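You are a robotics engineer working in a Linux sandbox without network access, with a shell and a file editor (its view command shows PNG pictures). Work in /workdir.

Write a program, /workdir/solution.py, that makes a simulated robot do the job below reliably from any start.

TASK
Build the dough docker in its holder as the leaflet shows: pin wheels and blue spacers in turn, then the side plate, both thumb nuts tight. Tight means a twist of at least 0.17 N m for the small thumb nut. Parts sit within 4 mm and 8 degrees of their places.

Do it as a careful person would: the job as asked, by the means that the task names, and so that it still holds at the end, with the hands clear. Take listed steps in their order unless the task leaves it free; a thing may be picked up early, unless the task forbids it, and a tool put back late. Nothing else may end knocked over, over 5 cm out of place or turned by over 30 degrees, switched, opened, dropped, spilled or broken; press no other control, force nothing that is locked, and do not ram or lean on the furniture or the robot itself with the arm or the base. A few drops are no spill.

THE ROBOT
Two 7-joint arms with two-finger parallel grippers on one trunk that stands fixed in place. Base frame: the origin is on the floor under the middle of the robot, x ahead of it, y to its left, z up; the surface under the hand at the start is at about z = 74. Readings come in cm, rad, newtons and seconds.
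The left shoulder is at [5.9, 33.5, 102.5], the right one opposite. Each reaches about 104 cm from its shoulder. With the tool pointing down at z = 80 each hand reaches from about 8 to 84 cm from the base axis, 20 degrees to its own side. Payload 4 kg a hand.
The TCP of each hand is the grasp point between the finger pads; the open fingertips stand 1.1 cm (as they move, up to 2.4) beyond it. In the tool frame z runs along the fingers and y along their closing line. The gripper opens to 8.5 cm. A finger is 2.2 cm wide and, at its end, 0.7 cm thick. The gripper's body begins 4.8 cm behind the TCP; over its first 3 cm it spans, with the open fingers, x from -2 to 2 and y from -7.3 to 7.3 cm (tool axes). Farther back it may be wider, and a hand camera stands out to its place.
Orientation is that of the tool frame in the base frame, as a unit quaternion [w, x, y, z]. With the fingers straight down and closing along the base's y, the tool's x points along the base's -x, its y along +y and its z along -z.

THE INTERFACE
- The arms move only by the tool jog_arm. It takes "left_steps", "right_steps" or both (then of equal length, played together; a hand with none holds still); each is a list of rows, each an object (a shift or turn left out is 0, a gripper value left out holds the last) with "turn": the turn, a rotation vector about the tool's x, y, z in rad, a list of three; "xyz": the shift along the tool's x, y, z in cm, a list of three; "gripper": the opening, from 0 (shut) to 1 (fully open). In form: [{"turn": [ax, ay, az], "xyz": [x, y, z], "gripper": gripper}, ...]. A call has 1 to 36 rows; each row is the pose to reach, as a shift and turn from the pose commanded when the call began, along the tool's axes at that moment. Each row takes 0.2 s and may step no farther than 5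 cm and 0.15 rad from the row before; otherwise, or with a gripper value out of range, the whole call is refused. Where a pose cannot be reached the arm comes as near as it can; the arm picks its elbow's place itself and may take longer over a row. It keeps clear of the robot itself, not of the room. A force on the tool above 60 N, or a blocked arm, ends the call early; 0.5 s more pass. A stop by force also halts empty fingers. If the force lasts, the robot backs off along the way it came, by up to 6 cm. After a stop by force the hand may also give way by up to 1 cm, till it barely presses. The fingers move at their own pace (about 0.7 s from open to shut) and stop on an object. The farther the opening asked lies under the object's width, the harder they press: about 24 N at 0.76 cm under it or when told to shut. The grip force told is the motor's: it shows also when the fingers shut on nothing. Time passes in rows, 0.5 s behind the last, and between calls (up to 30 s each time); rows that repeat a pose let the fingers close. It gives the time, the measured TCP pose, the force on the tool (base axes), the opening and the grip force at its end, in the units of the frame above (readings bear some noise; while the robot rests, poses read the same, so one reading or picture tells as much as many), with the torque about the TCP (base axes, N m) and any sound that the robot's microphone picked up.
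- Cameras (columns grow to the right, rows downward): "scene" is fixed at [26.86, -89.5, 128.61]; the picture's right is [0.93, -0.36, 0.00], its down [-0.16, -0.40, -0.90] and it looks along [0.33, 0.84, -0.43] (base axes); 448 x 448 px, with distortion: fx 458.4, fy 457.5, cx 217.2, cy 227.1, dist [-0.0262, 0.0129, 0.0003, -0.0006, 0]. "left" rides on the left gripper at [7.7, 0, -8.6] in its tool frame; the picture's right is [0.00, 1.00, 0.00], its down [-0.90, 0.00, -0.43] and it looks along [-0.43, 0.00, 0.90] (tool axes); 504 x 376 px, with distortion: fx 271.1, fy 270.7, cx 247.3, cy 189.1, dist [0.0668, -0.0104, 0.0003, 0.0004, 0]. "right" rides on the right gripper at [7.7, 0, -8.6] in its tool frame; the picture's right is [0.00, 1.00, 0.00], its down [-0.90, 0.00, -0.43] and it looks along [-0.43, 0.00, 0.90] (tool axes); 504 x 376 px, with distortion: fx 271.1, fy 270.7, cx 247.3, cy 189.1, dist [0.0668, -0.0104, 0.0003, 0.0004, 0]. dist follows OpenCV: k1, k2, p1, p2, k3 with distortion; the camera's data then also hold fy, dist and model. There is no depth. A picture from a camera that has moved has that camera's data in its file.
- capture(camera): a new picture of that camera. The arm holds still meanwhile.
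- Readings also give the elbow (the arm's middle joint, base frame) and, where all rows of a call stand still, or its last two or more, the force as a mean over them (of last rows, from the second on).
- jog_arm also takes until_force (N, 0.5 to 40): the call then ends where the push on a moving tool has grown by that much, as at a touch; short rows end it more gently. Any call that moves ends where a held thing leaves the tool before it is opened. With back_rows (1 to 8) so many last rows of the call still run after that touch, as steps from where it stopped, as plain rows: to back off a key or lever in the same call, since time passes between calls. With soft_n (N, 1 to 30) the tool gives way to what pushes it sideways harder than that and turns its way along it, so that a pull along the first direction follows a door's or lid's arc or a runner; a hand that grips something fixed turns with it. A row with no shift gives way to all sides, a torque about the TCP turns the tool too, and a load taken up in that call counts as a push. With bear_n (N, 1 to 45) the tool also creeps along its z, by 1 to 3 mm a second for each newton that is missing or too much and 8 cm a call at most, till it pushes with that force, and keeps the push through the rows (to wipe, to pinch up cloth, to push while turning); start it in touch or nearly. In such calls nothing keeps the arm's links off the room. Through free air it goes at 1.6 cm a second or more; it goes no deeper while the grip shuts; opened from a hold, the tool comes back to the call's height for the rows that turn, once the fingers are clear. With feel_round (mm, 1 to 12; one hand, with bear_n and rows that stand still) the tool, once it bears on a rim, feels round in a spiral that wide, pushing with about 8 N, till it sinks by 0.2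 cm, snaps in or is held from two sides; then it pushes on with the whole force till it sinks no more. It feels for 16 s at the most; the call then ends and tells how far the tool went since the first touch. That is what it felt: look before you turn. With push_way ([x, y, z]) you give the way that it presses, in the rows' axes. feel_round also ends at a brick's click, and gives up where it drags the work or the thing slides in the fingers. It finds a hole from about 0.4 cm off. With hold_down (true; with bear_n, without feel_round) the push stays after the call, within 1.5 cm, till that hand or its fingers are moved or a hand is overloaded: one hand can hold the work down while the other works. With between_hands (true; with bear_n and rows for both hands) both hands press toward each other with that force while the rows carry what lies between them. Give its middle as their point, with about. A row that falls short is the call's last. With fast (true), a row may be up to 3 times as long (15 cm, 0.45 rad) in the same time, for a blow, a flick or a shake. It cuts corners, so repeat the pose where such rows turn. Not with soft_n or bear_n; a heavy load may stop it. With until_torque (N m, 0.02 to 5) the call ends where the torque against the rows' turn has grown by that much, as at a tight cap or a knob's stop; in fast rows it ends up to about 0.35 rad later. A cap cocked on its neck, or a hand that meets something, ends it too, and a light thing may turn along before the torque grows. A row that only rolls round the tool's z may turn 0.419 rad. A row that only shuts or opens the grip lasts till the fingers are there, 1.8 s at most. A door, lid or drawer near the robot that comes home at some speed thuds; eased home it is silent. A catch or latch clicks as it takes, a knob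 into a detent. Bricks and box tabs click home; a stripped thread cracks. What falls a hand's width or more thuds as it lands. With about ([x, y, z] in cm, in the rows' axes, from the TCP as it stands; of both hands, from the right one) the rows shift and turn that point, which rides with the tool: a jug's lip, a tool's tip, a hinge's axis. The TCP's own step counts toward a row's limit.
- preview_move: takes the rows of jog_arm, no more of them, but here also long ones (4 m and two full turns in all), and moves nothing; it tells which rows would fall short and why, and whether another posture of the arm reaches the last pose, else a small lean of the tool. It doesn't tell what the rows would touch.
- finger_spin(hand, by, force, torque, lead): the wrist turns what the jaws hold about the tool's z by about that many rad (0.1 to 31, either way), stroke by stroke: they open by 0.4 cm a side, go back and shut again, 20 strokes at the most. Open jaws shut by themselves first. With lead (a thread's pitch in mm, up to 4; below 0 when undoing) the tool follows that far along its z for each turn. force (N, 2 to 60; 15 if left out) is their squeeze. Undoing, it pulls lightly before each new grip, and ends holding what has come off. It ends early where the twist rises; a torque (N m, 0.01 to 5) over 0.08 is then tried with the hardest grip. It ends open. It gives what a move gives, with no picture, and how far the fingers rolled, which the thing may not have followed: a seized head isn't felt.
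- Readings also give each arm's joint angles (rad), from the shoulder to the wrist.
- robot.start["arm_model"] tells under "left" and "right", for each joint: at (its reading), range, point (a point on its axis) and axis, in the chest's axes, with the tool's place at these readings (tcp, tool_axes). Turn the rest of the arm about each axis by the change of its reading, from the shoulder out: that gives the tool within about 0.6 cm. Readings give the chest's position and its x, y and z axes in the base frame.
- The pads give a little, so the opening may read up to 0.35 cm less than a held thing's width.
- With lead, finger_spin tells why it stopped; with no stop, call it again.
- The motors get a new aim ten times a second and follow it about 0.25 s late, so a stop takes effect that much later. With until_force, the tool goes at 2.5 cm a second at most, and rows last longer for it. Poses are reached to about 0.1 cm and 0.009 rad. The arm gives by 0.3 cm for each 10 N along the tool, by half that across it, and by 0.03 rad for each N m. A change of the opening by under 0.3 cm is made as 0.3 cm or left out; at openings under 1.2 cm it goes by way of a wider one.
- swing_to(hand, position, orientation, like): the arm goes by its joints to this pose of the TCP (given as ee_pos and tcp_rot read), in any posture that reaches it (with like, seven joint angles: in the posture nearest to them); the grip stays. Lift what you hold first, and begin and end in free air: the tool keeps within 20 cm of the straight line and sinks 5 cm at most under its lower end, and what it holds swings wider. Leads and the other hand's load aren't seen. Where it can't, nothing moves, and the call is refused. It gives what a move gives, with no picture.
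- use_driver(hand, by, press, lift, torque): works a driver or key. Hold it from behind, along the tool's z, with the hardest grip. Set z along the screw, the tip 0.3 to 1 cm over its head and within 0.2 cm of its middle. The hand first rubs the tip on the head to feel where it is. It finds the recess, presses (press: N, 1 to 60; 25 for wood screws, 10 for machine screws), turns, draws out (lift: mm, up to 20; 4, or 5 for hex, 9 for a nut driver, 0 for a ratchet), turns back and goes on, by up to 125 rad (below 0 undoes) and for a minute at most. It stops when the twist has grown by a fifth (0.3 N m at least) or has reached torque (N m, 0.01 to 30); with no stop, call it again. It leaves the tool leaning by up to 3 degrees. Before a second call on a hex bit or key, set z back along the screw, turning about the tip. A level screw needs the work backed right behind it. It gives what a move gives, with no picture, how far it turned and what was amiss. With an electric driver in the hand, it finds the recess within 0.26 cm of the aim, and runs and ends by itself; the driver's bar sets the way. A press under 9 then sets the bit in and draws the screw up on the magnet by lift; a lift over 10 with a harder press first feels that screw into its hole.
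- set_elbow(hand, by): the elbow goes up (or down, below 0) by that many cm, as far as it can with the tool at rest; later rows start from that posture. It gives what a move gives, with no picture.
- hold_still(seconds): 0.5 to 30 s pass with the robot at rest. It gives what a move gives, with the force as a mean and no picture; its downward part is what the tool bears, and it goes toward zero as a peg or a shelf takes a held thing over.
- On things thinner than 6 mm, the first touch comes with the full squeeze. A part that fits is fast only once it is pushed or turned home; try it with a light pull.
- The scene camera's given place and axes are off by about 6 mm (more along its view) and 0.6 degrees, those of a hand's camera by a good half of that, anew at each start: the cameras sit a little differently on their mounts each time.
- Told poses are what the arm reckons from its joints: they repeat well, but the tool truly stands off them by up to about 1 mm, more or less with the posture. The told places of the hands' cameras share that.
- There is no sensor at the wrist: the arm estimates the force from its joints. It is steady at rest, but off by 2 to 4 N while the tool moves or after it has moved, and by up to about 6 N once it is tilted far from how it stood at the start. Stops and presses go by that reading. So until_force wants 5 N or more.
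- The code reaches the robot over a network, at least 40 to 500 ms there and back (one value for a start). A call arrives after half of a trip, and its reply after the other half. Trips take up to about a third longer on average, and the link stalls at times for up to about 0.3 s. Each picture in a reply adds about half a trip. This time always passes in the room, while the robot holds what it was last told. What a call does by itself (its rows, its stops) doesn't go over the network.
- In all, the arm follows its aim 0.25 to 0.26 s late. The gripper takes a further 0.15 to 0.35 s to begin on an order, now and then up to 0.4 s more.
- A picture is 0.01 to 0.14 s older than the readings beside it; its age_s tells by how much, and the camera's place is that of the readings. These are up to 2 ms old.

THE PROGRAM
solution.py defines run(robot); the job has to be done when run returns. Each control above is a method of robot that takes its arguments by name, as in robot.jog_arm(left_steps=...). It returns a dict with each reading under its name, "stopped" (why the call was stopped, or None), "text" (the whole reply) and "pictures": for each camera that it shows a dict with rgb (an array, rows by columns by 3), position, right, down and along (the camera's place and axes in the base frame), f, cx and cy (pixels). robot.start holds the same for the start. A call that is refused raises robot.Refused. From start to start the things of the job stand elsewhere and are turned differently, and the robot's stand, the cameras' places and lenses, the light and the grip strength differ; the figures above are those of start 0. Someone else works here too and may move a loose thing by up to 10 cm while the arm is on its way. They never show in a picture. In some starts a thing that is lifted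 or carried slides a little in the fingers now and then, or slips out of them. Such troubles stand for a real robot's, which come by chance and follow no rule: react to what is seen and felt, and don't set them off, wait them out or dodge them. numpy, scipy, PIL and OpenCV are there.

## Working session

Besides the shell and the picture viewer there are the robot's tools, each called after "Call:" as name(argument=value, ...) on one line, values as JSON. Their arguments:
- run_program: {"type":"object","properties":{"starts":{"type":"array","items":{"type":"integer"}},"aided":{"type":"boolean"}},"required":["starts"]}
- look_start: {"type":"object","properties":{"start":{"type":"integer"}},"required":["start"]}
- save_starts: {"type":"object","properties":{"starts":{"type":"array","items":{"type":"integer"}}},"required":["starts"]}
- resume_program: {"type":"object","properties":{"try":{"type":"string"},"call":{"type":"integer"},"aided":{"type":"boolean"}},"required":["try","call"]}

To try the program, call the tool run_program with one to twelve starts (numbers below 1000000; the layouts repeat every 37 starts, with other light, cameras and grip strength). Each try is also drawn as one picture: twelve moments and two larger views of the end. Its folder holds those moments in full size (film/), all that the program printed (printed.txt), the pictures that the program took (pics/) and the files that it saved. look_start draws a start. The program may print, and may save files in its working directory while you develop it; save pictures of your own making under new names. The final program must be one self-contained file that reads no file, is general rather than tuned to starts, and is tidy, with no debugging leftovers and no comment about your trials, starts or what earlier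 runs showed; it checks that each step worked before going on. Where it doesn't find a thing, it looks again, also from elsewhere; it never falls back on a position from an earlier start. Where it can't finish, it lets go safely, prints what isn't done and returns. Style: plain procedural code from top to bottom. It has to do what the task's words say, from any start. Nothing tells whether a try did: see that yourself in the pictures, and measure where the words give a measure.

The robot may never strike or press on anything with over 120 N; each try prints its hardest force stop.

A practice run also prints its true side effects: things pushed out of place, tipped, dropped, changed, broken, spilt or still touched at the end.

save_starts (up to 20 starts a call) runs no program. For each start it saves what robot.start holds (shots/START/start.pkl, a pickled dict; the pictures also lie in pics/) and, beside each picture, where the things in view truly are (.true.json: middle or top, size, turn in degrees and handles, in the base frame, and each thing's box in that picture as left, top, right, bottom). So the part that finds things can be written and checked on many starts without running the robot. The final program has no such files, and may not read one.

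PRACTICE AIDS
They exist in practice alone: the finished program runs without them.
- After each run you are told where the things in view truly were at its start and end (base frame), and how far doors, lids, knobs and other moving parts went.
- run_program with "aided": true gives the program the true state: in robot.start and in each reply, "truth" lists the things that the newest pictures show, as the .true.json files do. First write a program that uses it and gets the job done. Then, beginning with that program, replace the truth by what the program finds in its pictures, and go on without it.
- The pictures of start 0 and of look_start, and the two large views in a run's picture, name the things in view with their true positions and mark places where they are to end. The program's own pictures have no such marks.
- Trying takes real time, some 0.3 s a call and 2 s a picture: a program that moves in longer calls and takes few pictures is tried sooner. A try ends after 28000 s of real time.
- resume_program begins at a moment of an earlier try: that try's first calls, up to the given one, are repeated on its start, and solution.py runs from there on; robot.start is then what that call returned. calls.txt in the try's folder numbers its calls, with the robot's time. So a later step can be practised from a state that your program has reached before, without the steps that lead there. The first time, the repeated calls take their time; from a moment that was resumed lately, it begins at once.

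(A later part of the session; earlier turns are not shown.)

```bash
cd /workdir && cat src/b_models.py src/c_vision.py
```

```text
# ---------------------------------------------------------------- what the things look like

def solid(bottom, top, place=np.eye(4), rounded=False, spacing=0.5):
    """A convex body between two outlines: its planes, and samples of its edges with the faces that meet there."""
    bottom, top = apply(place, bottom), apply(place, top)
    sides = unit(np.cross(np.roll(bottom, -1, 0) - bottom, top - bottom))
    cap = place[:3, 2]
    normals, anchors = np.vstack([sides, -cap, cap]), np.vstack([bottom, bottom[0], top[0]])
    edges = []
    for k in range(len(bottom)):
        for a, b, other, sharp in ((bottom[k], bottom[(k + 1) % len(bottom)], -cap, True),
                                   (top[k], top[(k + 1) % len(top)], cap, True),
                                   (bottom[k], top[k], sides[k - 1], not rounded)):
            count = int(np.ceil(np.linalg.norm(b - a) / spacing))
            edges += [np.r_[a + (b - a) * (i + 0.5) / count, (b - a) / count, sides[k], other, sharp]
                      for i in range(count)]
    return np.c_[normals, (normals * anchors).sum(1)], np.array(edges)


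def cylinder(radius, low, high, place=np.eye(4), count=24, tip=None, spacing=0.5):
    corner = 2 / (1 + np.cos(np.pi / count))
    return solid(ring(radius * corner, low, count), ring((tip or radius) * corner, high, count), place, True, spacing)


def block(low, high, spacing=0.5, place=np.eye(4)):
    outline = np.array([low[:2], [high[0], low[1]], high[:2], [low[0], high[1]]], float)
    return solid(np.c_[outline, [low[2]] * 4], np.c_[outline, [high[2]] * 4], place, spacing=spacing)


def rims(radius, heights, y=0.0):
    """A hole or a step, as edges that show while the face that they lie in does."""
    points = ring(radius, 0, 16)
    along = np.cross(UP, points) * 2 * np.pi / 16
    return np.vstack([np.c_[points + [0, y, z], along, np.tile(np.sign(z) * UP, (16, 2)), np.ones(16)] for z in heights])


def stacked(planes):
    most = max(map(len, planes))
    return np.array([np.vstack([p, np.tile(p[0], (most - len(p), 1))]) for p in planes])


def shape(solids, holes=(), tint=None, middle=(0, 0, 0), rests=(np.eye(4),), **more):
    """tint: the mix of red, green and blue in which the thing stands out from what is behind it."""
    return SimpleNamespace(planes=stacked([planes for planes, _ in solids]), tint=tint, middle=middle, rests=rests,
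                           edges=np.vstack([edges for _, edges in solids] + list(holes)), **more)


def border(half_x, half_y):
    """Points round a rectangle."""
    return np.vstack([grid([-half_x, half_x], np.arange(-half_y, half_y, 0.2), [0]),
                      grid(np.arange(-half_x, half_x, 0.2), [-half_y, half_y], [0])])


def lying(height, tip=0.0, yaws=(0.0,)):
    """Poses of a part on a level support, right way up or overturned."""
    return [pose(height * UP, rot(yaw * UP) @ rot([0, tip, 0])) for yaw in yaws]


PINS = [pose([0, 0, 0], rot(k * np.pi / 6 * UP) @ rot([0, np.pi / 2, 0])) for k in range(12)]
ON_POST = pose([0, POST, 0])
HOLES = [np.array([0, y, 0]) for y in (-POST / 2, POST / 2)]
LEAFLET_SLOPE = pose([0, 0, TABLE], rot([0, 0.5, 0]))
PEG = np.vstack([ring(0.25, -0.9, 6), [[0, 0, -0.2]]])

# inside, outside, turns: points that lie on it and beside it as seen from above, and the turns to try them at.
# rests, tips: how it lies level, and angles by which it may be tipped over.
# filling, ball: the middles and the radius of balls that fill it. peg: the middles of balls that fill its peg.
# width, grip, depth: the fingers' opening on it, the height at which they hold it, and how far they reach below that.
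# touch: where the pads meet it, across and along its axis.
KINDS = {
    'wheel': shape(
        [cylinder(1.65, -0.42, 0.42), cylinder(0.85, -0.55, 0.55)]
        + [cylinder(0.28, 1.6, 2.7, pin, 8, 0.135, 0.4) for pin in PINS], [rims(0.52, (-0.55, 0.55))],
        tint=np.array([0.6, 0.6, 0.6]), inside=ring(1.2, 0), outside=ring(3.3, 0, 64), turns=[0],
        rests=lying(0.55, 0, [0, 0.17, 0.35]), tips=[0.35], height=1.1,
        filling=np.vstack([ring(2.25, 0, 20), ring(1.2, 0, 10)]), ball=0.45, peg=PEG,
        width=5.23, grip=0.0, depth=1.15, touch=grid([-0.7, 0.7], [0])),
    'spacer': shape(
        [cylinder(0.99, -0.45, 0.45)], [rims(0.54, (-0.45, 0.45))],
        tint=np.array([-1.0, 0.0, 1.0]), inside=ring(0.7, 0), outside=ring(1.9, 0), turns=[0],
        rests=lying(0.45), tips=[0.6, 1.57], height=0.9,
        filling=ring(0.6, 0, 8), ball=0.45, peg=PEG,
        width=2.0, grip=0.0, depth=1.05, touch=grid([0], [-0.4, 0, 0.4])),
    'plate': shape(
        [block([-1.27, -3.89, -0.3], [1.27, 3.89, 0.3])], [rims(0.36, (-0.3, 0.3), hole[1]) for hole in HOLES],
        inside=np.vstack([border(1.3, 3.9)] + [ring(0.4, 0, 16) + hole for hole in HOLES]),
        outside=np.vstack([border(2.3, 4.9), grid([-0.3, 0.3], np.arange(-1.5, 1.5, 0.1), [0])]),
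        turns=np.arange(24) * np.pi / 24, rests=lying(0.3), tips=[0.3], height=0.6,
        filling=grid([-1, 0, 1], np.linspace(-3.6, 3.6, 13), [0]), ball=0.3,
        peg=grid([-1, -0.35, 0.35, 1], [-1.1, 1.1], [-0.7]),
        width=7.75, grip=0.0, depth=0.95, touch=grid([-0.6, 0, 0.6], [-0.15, 0.15])),
    'nut': shape(
        [cylinder(1.2, -0.2, 0.75), cylinder(0.7, -0.75, -0.2)], [rims(0.33, (-0.75, 0.75))],
        tint=np.array([1.0, 0.0, -1.0]), inside=ring(0.7, 0), outside=ring(2.2, 0), turns=[0],
        rests=lying(0.75) + lying(0.75, np.pi), tips=[0.5, 1.05, 1.57, 2.1, 2.64], height=1.5,
        filling=ring(0.55, 0.1, 8), ball=0.75, peg=np.zeros((0, 3)),
        width=2.4, grip=0.275, depth=0.8, touch=grid([0], [-0.4, 0, 0.4])),
    'holder': shape(
        [block([-6.5, -6.15, TABLE], [6.5, 18.25, HOLDER], 1.5)], middle=(0, 6, HOLDER),
        tint=np.array([-0.6, -0.6, -0.6]), inside=border(5.7, 11.4), outside=border(7.5, 13.2),
        turns=np.arange(36) * np.pi / 36, rests=[pose([0, -6, 0]), pose([0, 6, 0], rot(np.pi * UP))]),
    'board': shape(
        [block([-9.5, -14.5, TABLE], [9.5, 14.5, BOARD], 1.5)], middle=(0, 0, BOARD),
        tint=np.array([0.2, -1.6, 0.8]), inside=border(8.5, 13.5), outside=border(10.5, 15.5),
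        turns=np.arange(36) * np.pi / 36),
    'rods': shape(
        [cylinder(0.45, 76.8, ROD_END, count=16), cylinder(0.6, 76.8, ROD_END, ON_POST, 16)]
        + [cylinder(0.3, ROD_END, STUD_END, place, 16, spacing=0.25) for place in (np.eye(4), ON_POST)],
        middle=(0, POST / 2, ROD_END)),
    'frame': shape([block([-1.9, 5.5, 81], [1.9, 18.6, 85]), block([-2.4, -2.4, HOLDER], [2.4, 7.2, STUD_END])]),
    'leaflet': shape(
        [block([-0.3, -21, 0], [0, 21, 30.5], 2, LEAFLET_SLOPE)], middle=(0, 0, TABLE),
        tint=np.array([1.0, -2.0, 1.0]), inside=grid([1, 2], np.arange(-20.5, 20.6, 0.25), [0]),
        outside=np.vstack([grid([-1.5, -3], np.arange(-20.5, 20.6, 0.25), [0]),
                           grid([0.5, 1], np.r_[-27:-23:0.1, 23:27:0.1], [0])]),
        turns=np.arange(-20, 21) * np.pi / 72,
        filling=apply(LEAFLET_SLOPE, grid([0], np.arange(-21, 22, 2), np.arange(0, 31, 2))), ball=1.3),
}


# ---------------------------------------------------------------- seeing

def as_view(job, hand, picture):
    left, _, right = np.linalg.svd(np.array([picture['right'], picture['down'], picture['along']], float).T)
    camera = pose(picture['position'] - job.camera_offset[hand], left @ right)
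    rgb = cv2.GaussianBlur(picture['rgb'].astype(np.float32), (0, 0), 0.7)
    return SimpleNamespace(hand=hand, camera=camera, tool=camera @ inverse(MOUNT), width=opening(job, hand), rgb=rgb,
                           slopes=[cv2.Sobel(rgb, -1, *way, scale=1 / 8) for way in ((1, 0), (0, 1))],
                           focus=np.array([picture['f'], picture['fy']]), middle=np.array([picture['cx'], picture['cy']]),
                           dist=picture['dist'], held=[])


def look(job, hand):
    return as_view(job, hand, job.robot.capture(camera=hand)['pictures'][hand])


def look_round(job, hand, target, distance, ways, load=None):
    """Pictures of a place from several sides. ways: the hand's turn and tilt for each."""
    views = []
    for turn, tilt in ways:
        tool = viewpoint(job, hand, target, distance, turn, tilt)
        if tool is not None and travel(job, hand, tool, load):
            views.append(look(job, hand))
    return views


def eye(job, view):
    """The camera's pose, corrected by what is known of its seat on the hand."""
    return view.camera @ job.seat[view.hand]


def project(job, view, points):
    """Pixels of points. What lies behind the camera or far to its side lands well outside the picture."""
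    camera = eye(job, view)
    local = (points - camera[:3, 3]) @ camera[:3, :3]
    flat = np.clip(local[..., :2] / np.maximum(local[..., 2:], 1e-3), -1.6, 1.6)
    x, y, square = flat[..., 0], flat[..., 1], (flat ** 2).sum(-1)
    k1, k2, p1, p2, k3 = view.dist
    bent = flat * (1 + square * (k1 + square * (k2 + square * k3)))[..., None]
    bent += np.stack([2 * p1 * x * y + p2 * (square + 2 * x * x), p1 * (square + 2 * y * y) + 2 * p2 * x * y], -1)
    return bent * view.focus + view.middle


def in_picture(view, pixels):
    return ((pixels > 2) & (pixels < np.array(view.rgb.shape[1::-1]) - 3)).all(-1)


def pick_out(image, pixels):
    return cv2.remap(image, pixels.astype(np.float32), None, cv2.INTER_LINEAR, borderMode=cv2.BORDER_REPLICATE)


def crossing(planes, points, camera):
    """Whether the lines of sight to points pass through any of the bodies before them, and anywhere."""
    toward = unit(camera - points)
    depth = planes[..., 3] - 0.015 - np.einsum('kfi,si->skf', planes[..., :3], points, optimize=True)
    rate = np.einsum('kfi,si->skf', planes[..., :3], toward, optimize=True) + 1e-9
    enter, leave = np.where(rate < 0, depth / rate, -1e9).max(2), np.where(rate > 0, depth / rate, 1e9).min(2)
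    ahead = (leave > np.maximum(enter, 0)) & (enter < np.linalg.norm(camera - points, axis=1)[:, None])
    return ahead.any(1), (leave > enter).any(1)


def behind_fingers(job, view, points):
    boxes = hand_boxes(view.width)[:5] + [[-0.1, -0.03, 0], [0.1, 0.1, 0.1]]
    boxes = np.vstack([boxes, np.sort(boxes * [1, -1, 1], axis=1)])
    back = inverse(view.tool)
    camera = apply(back, eye(job, view)[:3, 3])
    rays = (apply(back, points) - camera + 1e-9).astype(np.float32)
    hidden = np.zeros(len(points), bool)
    for low, high in (boxes - camera).astype(np.float32):
        a, b = low / rays, high / rays
        hidden |= np.maximum(np.minimum(a, b).max(1), 0) < np.minimum(np.maximum(a, b).min(1), 1)
    return hidden


def in_sight(job, view, points, others):
    seen = in_picture(view, project(job, view, points))
    seen[seen] = ~behind_fingers(job, view, points[seen])
    for other in [*others, *view.held]:
        back = inverse(other.pose)
        seen[seen] = ~crossing(KINDS[other.kind].planes, apply(back, points[seen]), apply(back, eye(job, view)[:3, 3]))[0]
    return seen


def outline(job, view, thing, others):
    """The thing's edges that the view shows: points and lengths in its own axes, the way out, and if they are its contour."""
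    model, camera = KINDS[thing.kind], eye(job, view)[:3, 3]
    own = apply(inverse(thing.pose), camera)
    points, along, first, second, sharp = np.split(model.edges, [3, 6, 9, 12], axis=1)
    facing = np.c_[((own - points) * first).sum(1) > 0, ((own - points) * second).sum(1) > 0].sum(1)
    shown = (facing == 1) | ((facing == 2) & (sharp[:, 0] > 0))
    points, along, first, second = points[shown], along[shown], first[shown], second[shown]
    out = unit(np.cross(along, own - points))
    out *= np.where((out * (first + second)).sum(1) < 0, -1, 1)[:, None]
    hidden, inner = crossing(model.planes, points + 0.03 * out, own)
    hidden |= ~in_sight(job, view, apply(thing.pose, points), others)
    return points[~hidden], along[~hidden], out[~hidden], ~inner[~hidden]


def match(job, view, thing, edges, blur):
    """Seeks each of the edges in the picture, about blur pixels far.

    Gives the points, how their pixels move across the edge as they move, the gap to the edge found,
    how well it fits (0 to 1), and the lengths in pixels.
    """
    points, along, out, contour = edges
    points, axes, camera = apply(thing.pose, points), thing.pose[:3, :3], eye(job, view)[:3, 3]
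    pixels = project(job, view, points)
    moves = (project(job, view, points[:, None] + 0.01 * np.eye(3)) - pixels[:, None]) / 0.01
    tangents = np.einsum('si,sij->sj', along @ axes.T, moves)
    normals = unit(tangents[:, ::-1] * [1, -1])
    normals *= np.where(np.einsum('si,sij,sj->s', out @ axes.T, moves, normals) < 0, -1, 1)[:, None]
    steps = np.arange(-np.ceil(4 * blur) - 1, np.ceil(4 * blur) + 2) / 2
    probes = pixels[:, None] + steps[:, None] * normals[:, None]
    du, dv = (pick_out(slope, probes) for slope in view.slopes)
    nu, nv = normals.T[:, :, None, None]
    across, lengthwise = du * nu + dv * nv, du * nv - dv * nu
    strength = np.linalg.norm(across, axis=2)
    upright = strength ** 2 / (strength ** 2 + 4 * (lengthwise ** 2).sum(2) + 1e-3)
    tint = KINDS[thing.kind].tint
    if tint is not None:
        strength = np.where(contour[:, None], np.maximum(-1.5 * across @ tint, 0.15 * strength), strength)
    before, peak, after = strength[:, :-2], strength[:, 1:-1], strength[:, 2:]
    gaps = steps[1:-1] + 0.25 * (before - after) / np.minimum(before - 2 * peak + after, -1e-6)
    fits = (peak >= before) * (peak > after) * upright[:, 1:-1] * peak ** 2 / (peak ** 2 + 6.0 ** 2)
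    fits = fits * np.exp(-0.5 * np.minimum(gaps / blur, 10) ** 2)
    best = np.arange(len(points)), fits.argmax(1)
    return (points, np.einsum('sij,sj->si', moves, normals), np.clip(gaps[best], -2 * blur, 2 * blur), fits[best],
            np.linalg.norm(tangents, axis=1))


def middle_of(thing):
    return apply(thing.pose, KINDS[thing.kind].middle)


def nudged(matrix, change, middle):
    return shifted(turned(matrix, change[3:], middle), change[:3])


def adjust(job, things, views, slack, blurs=(3, 2, 2, 1.3, 1.3, 0.9, 0.9), others=(), seat=None):
    """Moves the things till their edges lie on those in the views, and tells how well each then fits.

    slack: six columns of likely shifts and turns. seat: a hand whose camera's seat is adjusted along with them.
    """
    size = 6 * len(things) + 6
    state, starts, old_seat = np.zeros(size), [thing.pose for thing in things], job.seat.get(seat)
    for number, blur in enumerate(blurs):
        matrix, pull, scores = np.eye(size), -state.copy(), np.zeros((len(things), 2))
        if number % 2 == 0:
            outlines = [(k, view, outline(job, view, thing, others)) for k, thing in enumerate(things) for view in views]
        for k, view, edges in outlines:
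            if len(edges[0]) < 5:
                continue
            points, rates, gaps, fits, lengths = match(job, view, things[k], edges, blur)
            camera, rows = eye(job, view), np.zeros((len(points), size))
            rows[:, 6 * k:6 * k + 6] = np.c_[rates, np.cross(points - middle_of(things[k]), rates)] @ slack
            if view.hand == seat:
                rows[:, -6:] = -np.c_[rates @ camera[:3, :3], np.cross(points - camera[:3, 3], rates) @ camera[:3, :3]] * SEAT_SLACK
            weights = fits * np.minimum(lengths, 6) / (8 * blur ** 2)
            matrix += rows.T @ (rows * weights[:, None])
            pull += rows.T @ (gaps * weights)
            scores[k] += fits @ lengths, lengths.sum()
        state += np.linalg.solve(matrix, pull)
        for k, thing in enumerate(things):
            thing.pose = starts[k]
            thing.pose = nudged(starts[k], slack @ state[6 * k:6 * k + 6], middle_of(thing))
        if seat:
            job.seat[seat] = old_seat @ nudged(np.eye(4), SEAT_SLACK * state[-6:], np.zeros(3))
    for thing, (found, length) in zip(things, scores):
        thing.score, thing.length = found / (length + 15), length
```

```bash
cd /workdir && cat src/d_find.py src/e_stock.py src/f_plan.py
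```

```text
# ---------------------------------------------------------------- finding things

LEVEL = np.diag([0.6, 0.6, 0.02, 0, 0, 0.15])          # slack of a thing that lies level at a known height
SHIFTING = np.diag([0.8, 0.8, 0.6, 0, 0, 0])
LEANING = np.diag([0.3, 0.3, 0.3, 0.3, 0.3, 0.3])
CELL = 1 / 3
FIELD = grid(np.arange(24, 104, CELL), np.arange(-78, 62, CELL), [HOLDER]).reshape(-1, round(140 / CELL), 3)


def table_map(job, view, others):
    """The picture spread out over the table, as logarithms. What is out of sight gets the prevailing colour."""
    seen = in_sight(job, view, FIELD, others)
    colours = np.log(pick_out(view.rgb, project(job, view, FIELD)) + 12)
    colours[~seen] = np.median(colours[seen], axis=0)
    return colours, seen


def spots(job, kind, views, count, others=()):
    """The likeliest places of things of a kind, each with the camera's place from which it looked best."""
    model = KINDS[kind]
    reach = int(np.linalg.norm(model.outside, axis=1).max() / CELL) + 2
    best, turns, sources = np.zeros((3,) + FIELD.shape[:2])
    for number, view in enumerate(views):
        colours, seen = table_map(job, view, others)
        steepness = np.sqrt(unit(eye(job, view)[:3, 3] - FIELD)[..., 2])
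        if model.tint is None:
            signal = np.linalg.norm(np.concatenate(np.gradient(colours, axis=(0, 1)), -1), axis=-1)
            signal = signal / (signal + 0.1) * ndimage.binary_erosion(seen)
        else:
            signal = colours @ model.tint
        for turn in model.turns:
            kernel = np.zeros((2 * reach + 1, 2 * reach + 1), np.float32)
            for points, sign in ((model.inside, 1), (model.outside, -1)):
                cells = np.round(points @ rot(turn * UP).T / CELL).astype(int) + reach
                np.add.at(kernel, (cells[:, 0], cells[:, 1]), sign / len(points))
            likeness = cv2.filter2D(signal.astype(np.float32), -1, kernel) * steepness
            better = likeness > best
            best[better], turns[better], sources[better] = likeness[better], turn, number
    peaks = np.argwhere((best == ndimage.maximum_filter(best, max(reach, 9))) & (best > 0))
    peaks = sorted(map(tuple, peaks), key=lambda cell: -best[cell])[:count]
    return [(pose(FIELD[cell], rot(turns[cell] * UP)), eye(job, views[int(sources[cell])])[:3, 3]) for cell in peaks]


def thing_at(kind, place):
    return SimpleNamespace(kind=kind, pose=place, score=0.0, length=0.0)


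def the_best(things, least, count, apart):
    """The things that fit best, no two of them in one place."""
    kept = []
    for thing in sorted(things, key=lambda thing: -thing.score):
        if thing.score >= least and all(np.linalg.norm(middle_of(thing) - middle_of(other)) > apart for other in kept):
            kept.append(thing)
    return kept[:count]


def find_fixtures(job, kind, views, count):
    """Boards, the leaflet, or the holder. Which way round the holder stands shows by the frame's bare rods."""
    found = []
    for place, _ in spots(job, kind, views, count + 5):
        for rest in KINDS[kind].rests:
            thing = thing_at(kind, shifted(place, -HOLDER * UP) @ rest)
            adjust(job, [thing], views, np.diag([3, 3, 0, 0, 0, 0.1]), (12, 12, 8, 8, 5, 5, 3, 3, 2, 2))
            if kind == 'holder' and job.built:
                thing.score *= thing.pose[:3, 0] @ job.frame[:3, 0] > 0
            elif kind == 'holder':
                rods = thing_at('rods', thing.pose)
                adjust(job, [rods], views, LEVEL / 4)
                thing.score = (thing.score + rods.score) / 2
            found.append(thing)
    return the_best(found, 0.3, count, 10)


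def screens(job):
    """The tall things, behind which no loose part is looked for."""
    return [thing_at('frame', job.frame)] + job.leaflets


def is_level(place):
    return abs(place[2, 2]) > 0.9999


def identify(job, kind, place, camera, views):
    """Tries a part in all ways that it can lie, on all supports, along the line of sight through a place."""
    model, spot, others, level, leaning = KINDS[kind], place[:3, 3], screens(job), [], []
    views = sorted((view for view in views if in_sight(job, view, spot[None], others)[0]),
                   key=lambda view: np.linalg.norm(view.camera[:3, 3] - spot))[:3]
    for rest in model.rests:
        for support in (TABLE, BOARD, HOLDER):
            middle = camera + (spot - camera) * (support + rest[2, 3] - camera[2]) / (spot[2] - camera[2])
            level.append(thing_at(kind, pose(middle, place[:3, :3] @ rest[:3, :3])))
            adjust(job, level[-1:], views, LEVEL, (6, 4, 3, 2, 2, 2, 1.3, 1.3, 1), others)
    part = max(level, key=lambda part: part.score)
    tipped = thing_at(kind, part.pose)
    adjust(job, [tipped], views, SHIFTING, (5, 5, 4, 4, 3, 3), others)
    tips = [np.zeros(3)]
    if kind == 'nut' or part.score < 0.5:
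        tips += [tip * compass(way) for tip, way in grid(model.tips, np.arange(8) * np.pi / 4)]
    for middle in (tipped.pose[:3, 3], spot):
        for tip in tips:
            leaning.append(thing_at(kind, pose(middle, rot(tip) @ part.pose[:3, :3])))
            adjust(job, leaning[-1:], views, SHIFTING, (4, 3, 3, 2), others)
            adjust(job, leaning[-1:], views, LEANING, (2, 2, 2, 1.3, 1.3, 1), others)
        tipped = max(leaning, key=lambda part: part.score)
        if part.score > 0.55:
            break
    adjust(job, [tipped], views, LEANING, (2, 2, 1.3, 1.3, 1.3, 1.3, 1, 1), others)
    return tipped if tipped.score > 1.25 * part.score else part


def find_parts(job, kind, views, count):
    """The parts of a kind that are likeliest, by their look from above and by the fit of their edges."""
    found = []
    for rank, (place, camera) in enumerate(spots(job, kind, views, count + 3, screens(job))):
        found.append(identify(job, kind, place, camera, views))
        found[-1].score *= 1.0 if rank < count else 0.75
    return the_best(found, 0.25, count, 1.5)


# ---------------------------------------------------------------- taking stock

COUNTS = {'wheel': 6, 'spacer': 6, 'plate': 1, 'nut': 2}
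SURVEY = {'right': [(42, -48, 0.52), (60, -50, 0.52), (58, -18, 0.52), (42, -15, 0.52), (50, -20, 1.0)],
          'left': [(42, 32, 0.52), (58, 32, 0.52), (52, 5, 0.52), (50, 15, 1.0)]}
BOTH_SIDES = [(-1.2, 0.0), (1.2, 0.0)]
THREE_SIDES = [(-1.1, 0.0), (0.0, 0.9), (1.1, 0.0)]


def survey(job):
    """Pictures of the whole table, each time from other places."""
    shift, views = 4 * compass(2.4 * job.surveys) * (job.surveys > 0), []
    job.surveys += 1
    for hand, places in SURVEY.items():
        for x, y, tilt in places:
            travel(job, hand, raised(hand, pose([x, y, 108] + shift, attitude(0, tilt * compass(0))), 108))
            views.append(look(job, hand))
        park(job, hand)
    return views


def place_fixtures(job, views):
    """Finds the holder, the boards and the leaflet. Tells whether the holder was there."""
    holders = find_fixtures(job, 'holder', views, 1)
    job.supports = holders + find_fixtures(job, 'board', views, 2)
    job.leaflets = find_fixtures(job, 'leaflet', views, 1) or job.leaflets
    if holders and not job.built:
        job.frame, job.rods = holders[0].pose, {}
    elif holders and np.abs(holders[0].pose - job.frame).max() > 1.5:
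        for part in job.built:
            part.pose = holders[0].pose @ inverse(job.frame) @ part.pose
        job.frame, job.rods = holders[0].pose, {}
    return bool(holders)


def calibrate(job, hand, kind, views):
    """Learns how the camera sits on the hand from the parts on their pegs, seen from several sides."""
    views = [view for view in views if view.hand == hand]
    parts = [thing_at(kind, shifted(place, KINDS[kind].height / 2 * UP))
             for place, _ in spots(job, kind, views, COUNTS[kind], screens(job))]
    middle = np.median([middle_of(part) for part in parts], axis=0)
    close = look_round(job, hand, middle, 18 + KINDS[kind].width, BOTH_SIDES)
    adjust(job, parts, views + close, 1.5 * LEVEL, (10, 8, 8, 6, 6, 4, 4, 3, 2, 2, 1.3, 1.3, 0.9, 0.9), screens(job), hand)
    park(job, hand)
    return close


def take_stock(job):
    """Looks over the table and finds all that is still loose. Tells whether the holder was found."""
    views = survey(job)
    if not place_fixtures(job, views):
        return False
    first = not job.calibrated
    if first:
        close = calibrate(job, 'right', 'spacer', views) + calibrate(job, 'left', 'wheel', views)
        job.calibrated = True
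        place_fixtures(job, views)
        views += close
    job.loose = []
    for kind, count in COUNTS.items():
        count -= sum(part.kind == kind for part in job.built)
        if count:
            job.loose += find_parts(job, kind, views, count)
    if first:
        job.pegs = np.vstack([job.pegs] + [balls(apply(part.pose, KINDS[part.kind].peg), 0.45)
                                           for part in job.loose if at_peg_height(part)])
    return True


def at_peg_height(part):
    return is_level(part.pose) and abs(part.pose[2, 3] - KINDS[part.kind].height / 2 - HOLDER) < 0.3


def on_its_peg(job, part):
    return part.kind != 'nut' and at_peg_height(part) and room(middle_of(part), job.pegs) < 1.2


def measure_rods(job, hand):
    """Finds the frame's rods as this arm reckons them. Tells whether they were there."""
    rods = thing_at('rods', job.frame)
    views = look_round(job, hand, middle_of(rods) - 2 * UP, 18, THREE_SIDES)
    adjust(job, [rods], views, np.diag([0.3, 0.3, 0.1, 0, 0, 0.02]), (4, 3, 3, 2, 2, 1.3, 1.3, 0.9, 0.9), job.built)
    if rods.score > 0.15:
        job.rods[hand] = rods.pose
    return rods.score > 0.15


def examine(job, hand, part):
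    """Looks closely at a part that may not be lying flat. Tells whether it is there."""
    middle = middle_of(part)
    views = look_round(job, hand, middle, 17, THREE_SIDES)
    if not views:
        return False
    found = identify(job, part.kind, pose(middle, rot(heading(part.pose[:3, 0]) * UP)), middle + 20 * UP, views)
    part.pose, part.score = found.pose, found.score
    return part.score > 0.3


# ---------------------------------------------------------------- choosing a grip

TILTS = (-0.7, -0.55, -0.3, 0.0, 0.2, 0.4, 0.5, 0.6, 0.7, 0.8, 0.9, 1.0)
SPARE = 1.3                                 # how much wider than a part the fingers open
OVERTURN = pose([0, 0, 0], rot([0, np.pi, 0]))


def open_width(kind):
    return min(KINDS[kind].width + SPARE, FULL_WIDTH)


def hand_gap(tool, kind, things):
    """The least gap round the hand, shut on a part and open."""
    return min(clearance(tool, width, things) for width in (KINDS[kind].width, open_width(kind)))


def strain(hand, tool):
    """A small cost for a twisted wrist and a stretched arm."""
    twist = yaw_and_lean(hand, tool)[0] - bearing(hand, wrist(tool))
    return 0.08 * twist ** 2 + 0.05 * max(np.linalg.norm(wrist(tool) - SHOULDER[hand]) - 66, 0)


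def pitched(yaw, tilt):
    """Tool axes with the fingers swung toward the camera's side, their closing line level."""
    return attitude(yaw, tilt * compass(yaw))


def grip_pose(job, part, axes):
    """The pose that has the part as well between the pads as the ground allows, and how well that is (0 to 1)."""
    model, axis = KINDS[part.kind], part.pose[:3, 2]
    middle = apply(part.pose, model.grip * UP)
    touch = model.touch @ np.array([unit(np.cross(axis, axes[:, 1])), axis]) @ axes
    across = np.outer([-1, 1], [model.width / 2, open_width(part.kind) / 2 + 0.75]).ravel()
    pads = np.vstack([grid(np.linspace(-1.1, 1.1, 12), across, [0]), grid([-1.1, 1.1], across, np.arange(-1.8, 0, 0.2))])
    best = None
    for side in (0, -0.15, 0.15, -0.3, 0.3, -0.45, 0.45, -0.6, 0.6, -0.75, 0.75):
        start = middle - side * axes[:, 0]
        inward = (model.depth - 1.1 * abs(axes[2, 0]) - side * axes[2, 0]) / -axes[2, 2]
        for _ in range(2):
            points = start + inward * axes[:, 2] + pads @ axes.T
            inward += max((ground(job, points) + 0.12 - points[:, 2]).max(), 0) / axes[2, 2]
        margins = np.minimum(inward - touch[:, 2], 1.1 - np.abs(side + touch[:, 0]))
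        hold = np.sqrt(np.clip(margins / 0.6, 0, 1)).mean()
        if best is None or hold > best[1] + 0.01:
            best = pose(start + (inward - fingertip(model.width)) * axes[:, 2], axes), hold
    return best


def approaches(part):
    """Tool axes that close on the plate's ends, on the wheel's pins by pairs, or across a rim, about level."""
    axis, zero = part.pose[:3, 2], part.pose[:3, 0]
    if part.kind == 'plate':
        turns = np.array([-0.5, 0.5]) * np.pi
    elif part.kind == 'wheel' or abs(axis[2]) > 0.97:
        turns = (np.arange(12) + 0.5) * np.pi / 6
    else:
        zero, turns = unit(np.cross(axis, UP)), np.arange(24) * np.pi / 12
    found = []
    for closing in (rot(turn * axis) @ zero for turn in turns):
        down = unit(closing[2] * closing - UP)
        if abs(closing[2]) < 0.45:
            found += [rot(tilt * closing) @ np.c_[np.cross(closing, down), closing, down] for tilt in TILTS]
    return found


def grips(job, hand, part):
    """All ways to take a part, each as its cost and the hand's pose. Ways like those that have failed cost more."""
    things, middle, found = obstacles(job, part), middle_of(part), []
    things = things[np.linalg.norm(things[:, :3] - middle, axis=1) < 40]
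    failed = [tool[:3, 1] for tool in job.failed if np.linalg.norm(tool[:3, 3] - middle) < 4]
    for axes in approaches(part):
        if not reachable(hand, pose(middle, axes), REACH + 2):
            continue
        tool, hold = grip_pose(job, part, axes)
        if hold < 0.3 or not (reachable(hand, tool) and reachable(hand, shifted(tool, 5 * UP))):
            continue
        gap = min(hand_gap(shifted(tool, up * UP), part.kind, things) for up in (0, 2, 5))
        low = lowest(tool, open_width(part.kind))[2:].min() - ground(job, middle + ring(9, 0)).max()
        if gap > 0.15 and low > 0.5:
            cost = 10 * max(0.8 - hold, 0) ** 2 + max(1 - gap, 0) + max(1.5 - low, 0) + 2 * abs(axes[2, 1])
            cost += 3 * sum(abs(closing @ axes[:, 1]) > 0.8 for closing in failed)
            found.append((cost + strain(hand, tool), tool))
    return sorted(found, key=lambda grip: grip[0])


def load_of(part, tool):
    """The part's pose in the tool frame once it is midway between the pads. Only a nut has a wrong way up."""
    load = inverse(tool) @ part.pose
    load[1, 3] = 0.0
    return load @ OVERTURN if part.kind != 'nut' and load[2, 2] > 0 else load


def mounting_pose(job, hand, target, turn, load):
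    """The hand's pose when the held part is at its place on the frame, turned by an angle."""
    return job.rods.get(hand, job.frame) @ pose(target.place, rot(turn * UP)) @ inverse(load)


def mounting(job, hand, target, load, least_gap):
    """The best way to put a held part on: its cost, the part's turn, and how far above its place it is let go."""
    things, best = obstacles(job), None
    things = things[things[:, 2] > target.place[2] - 4]
    things = things[np.linalg.norm(things[:, :2] - job.frame[:2, 3], axis=1) < 30]
    heights = np.r_[np.arange(target.clear + 1, target.entered + 0.1, -0.5), np.arange(target.entered, -0.01, -0.5)]
    for turn in (0, np.pi) if target.kind == 'plate' else np.arange(24) * np.pi / 12:
        tool = mounting_pose(job, hand, target, turn, load)
        if tool[2, 2] > -0.3 or not reachable(hand, shifted(tool, heights[0] * UP), REACH + 0.3 - 2 * least_gap):
            continue
        release, tight = None, 0.0
        for up in heights:
            gap = hand_gap(shifted(tool, up * UP), target.kind, things)
            if gap < (least_gap if up >= target.entered else 0.4) or not reachable(hand, shifted(tool, up * UP), REACH + 0.6):
                break
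            release, tight = up, max(tight, 0.4 - gap)
        if release is not None and release <= target.entered:
            sight = unit(apply(tool @ MOUNT, [0, 0, 0]) - apply(tool @ load, [0, 0, 0]))
            cost = strain(hand, tool) + np.arccos(sight[2]) + 3 * tight + 0.04 * release + 0.3 * max(release - 7, 0)
            if best is None or cost < best[0]:
                best = cost, turn, release
    return best


def regrip_cost(angle):
    """The cost of laying a part down to take it anew, by the angle between its top and the way back along the fingers."""
    left_over = abs(angle - np.clip(angle, TILTS[0], TILTS[-1]))
    return 4 + 1.5 * left_over + 6 * (left_over > 1.75)


def choose(job, target, part):
    """The cost, the hand and the grip that serve best for a part, or None."""
    options = []
    for hand in SHOULDER:
        seen = set()
        for cost, tool in grips(job, hand, part):
            load = load_of(part, tool)
            angle = round(np.arctan2(load[0, 2], -load[2, 2]), 1)
            if angle not in seen:
                seen.add(angle)
                way = mounting(job, hand, target, load, 0.1)
                cost += way[0] if way else regrip_cost(angle)
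                options.append((cost + 0.5 * (hand != target.hand), hand, tool))
    return min(options, key=lambda option: option[0], default=None)


def laying_pose(job, hand, part, load):
    """A pose that puts the held part on a free patch of the table, as near to upright as the hand can."""
    things, options = obstacles(job), []
    for place in apply(job.frame, grid([-15, -12], np.arange(-10, 25, 3), [TABLE])):
        if ground(job, place + ring(4.5, 0)).max() > TABLE or room(place, things) < 5:
            continue
        for yaw, tilt in grid(np.arange(12) * np.pi / 6, TILTS):
            axes = pitched(yaw, tilt)
            bottom = apply(pose([0, 0, 0], axes) @ load, KINDS[part.kind].edges[:, :3])[:, 2].min()
            tool = pose(place - bottom * UP - [1, 1, 0] * (axes @ load[:3, 3]), axes)
            fall = max(TABLE + 0.15 - lowest(tool, KINDS[part.kind].width).min(), 0)
            tool = shifted(tool, fall * UP)
            if (reachable(hand, tool) and hand_gap(tool, part.kind, things) > 1
                    and lowest(tool, open_width(part.kind))[2:].min() > HOLDER + 0.3):
                top, away = (tool @ load)[:3, 2], place - SHOULDER['right']
                cost = 3 * np.arccos(np.clip(top[2], -1, 1)) + max(top @ compass(heading(away)), 0) + fall
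                options.append((cost + strain(hand, tool) + 0.02 * abs(np.hypot(*away[:2]) - 48), tool))
    return min(options, key=lambda option: option[0], default=(0, None))[1]


def stroke_range(job, nut):
    """The hand, its tilt, and the yaws between which it can turn a nut on its stud, from left to right."""
    things = obstacles(job, nut)
    for tilt in (0.0, 0.15, 0.25, 0.35, 0.45, 0.6):
        for hand in ('right', 'left'):
            yaws = bearing(hand, middle_of(nut)) + np.arange(-2.3, 2.31, 0.1)
            tools = [grip_pose(job, nut, pitched(yaw, tilt))[0] for yaw in yaws]
            free = [reachable(hand, tool) and hand_gap(tool, 'nut', things) > 0.1 for tool in tools]
            runs, count = ndimage.label(free)
            longest = max((yaws[runs == k + 1] for k in range(count)), key=len, default=[])
            if len(longest) > 18 and reachable(hand, shifted(grip_pose(job, nut, pitched(longest.mean(), tilt))[0], 3 * UP), REACH + 1):
                return hand, tilt, longest[-1], longest[0]
    return None
```

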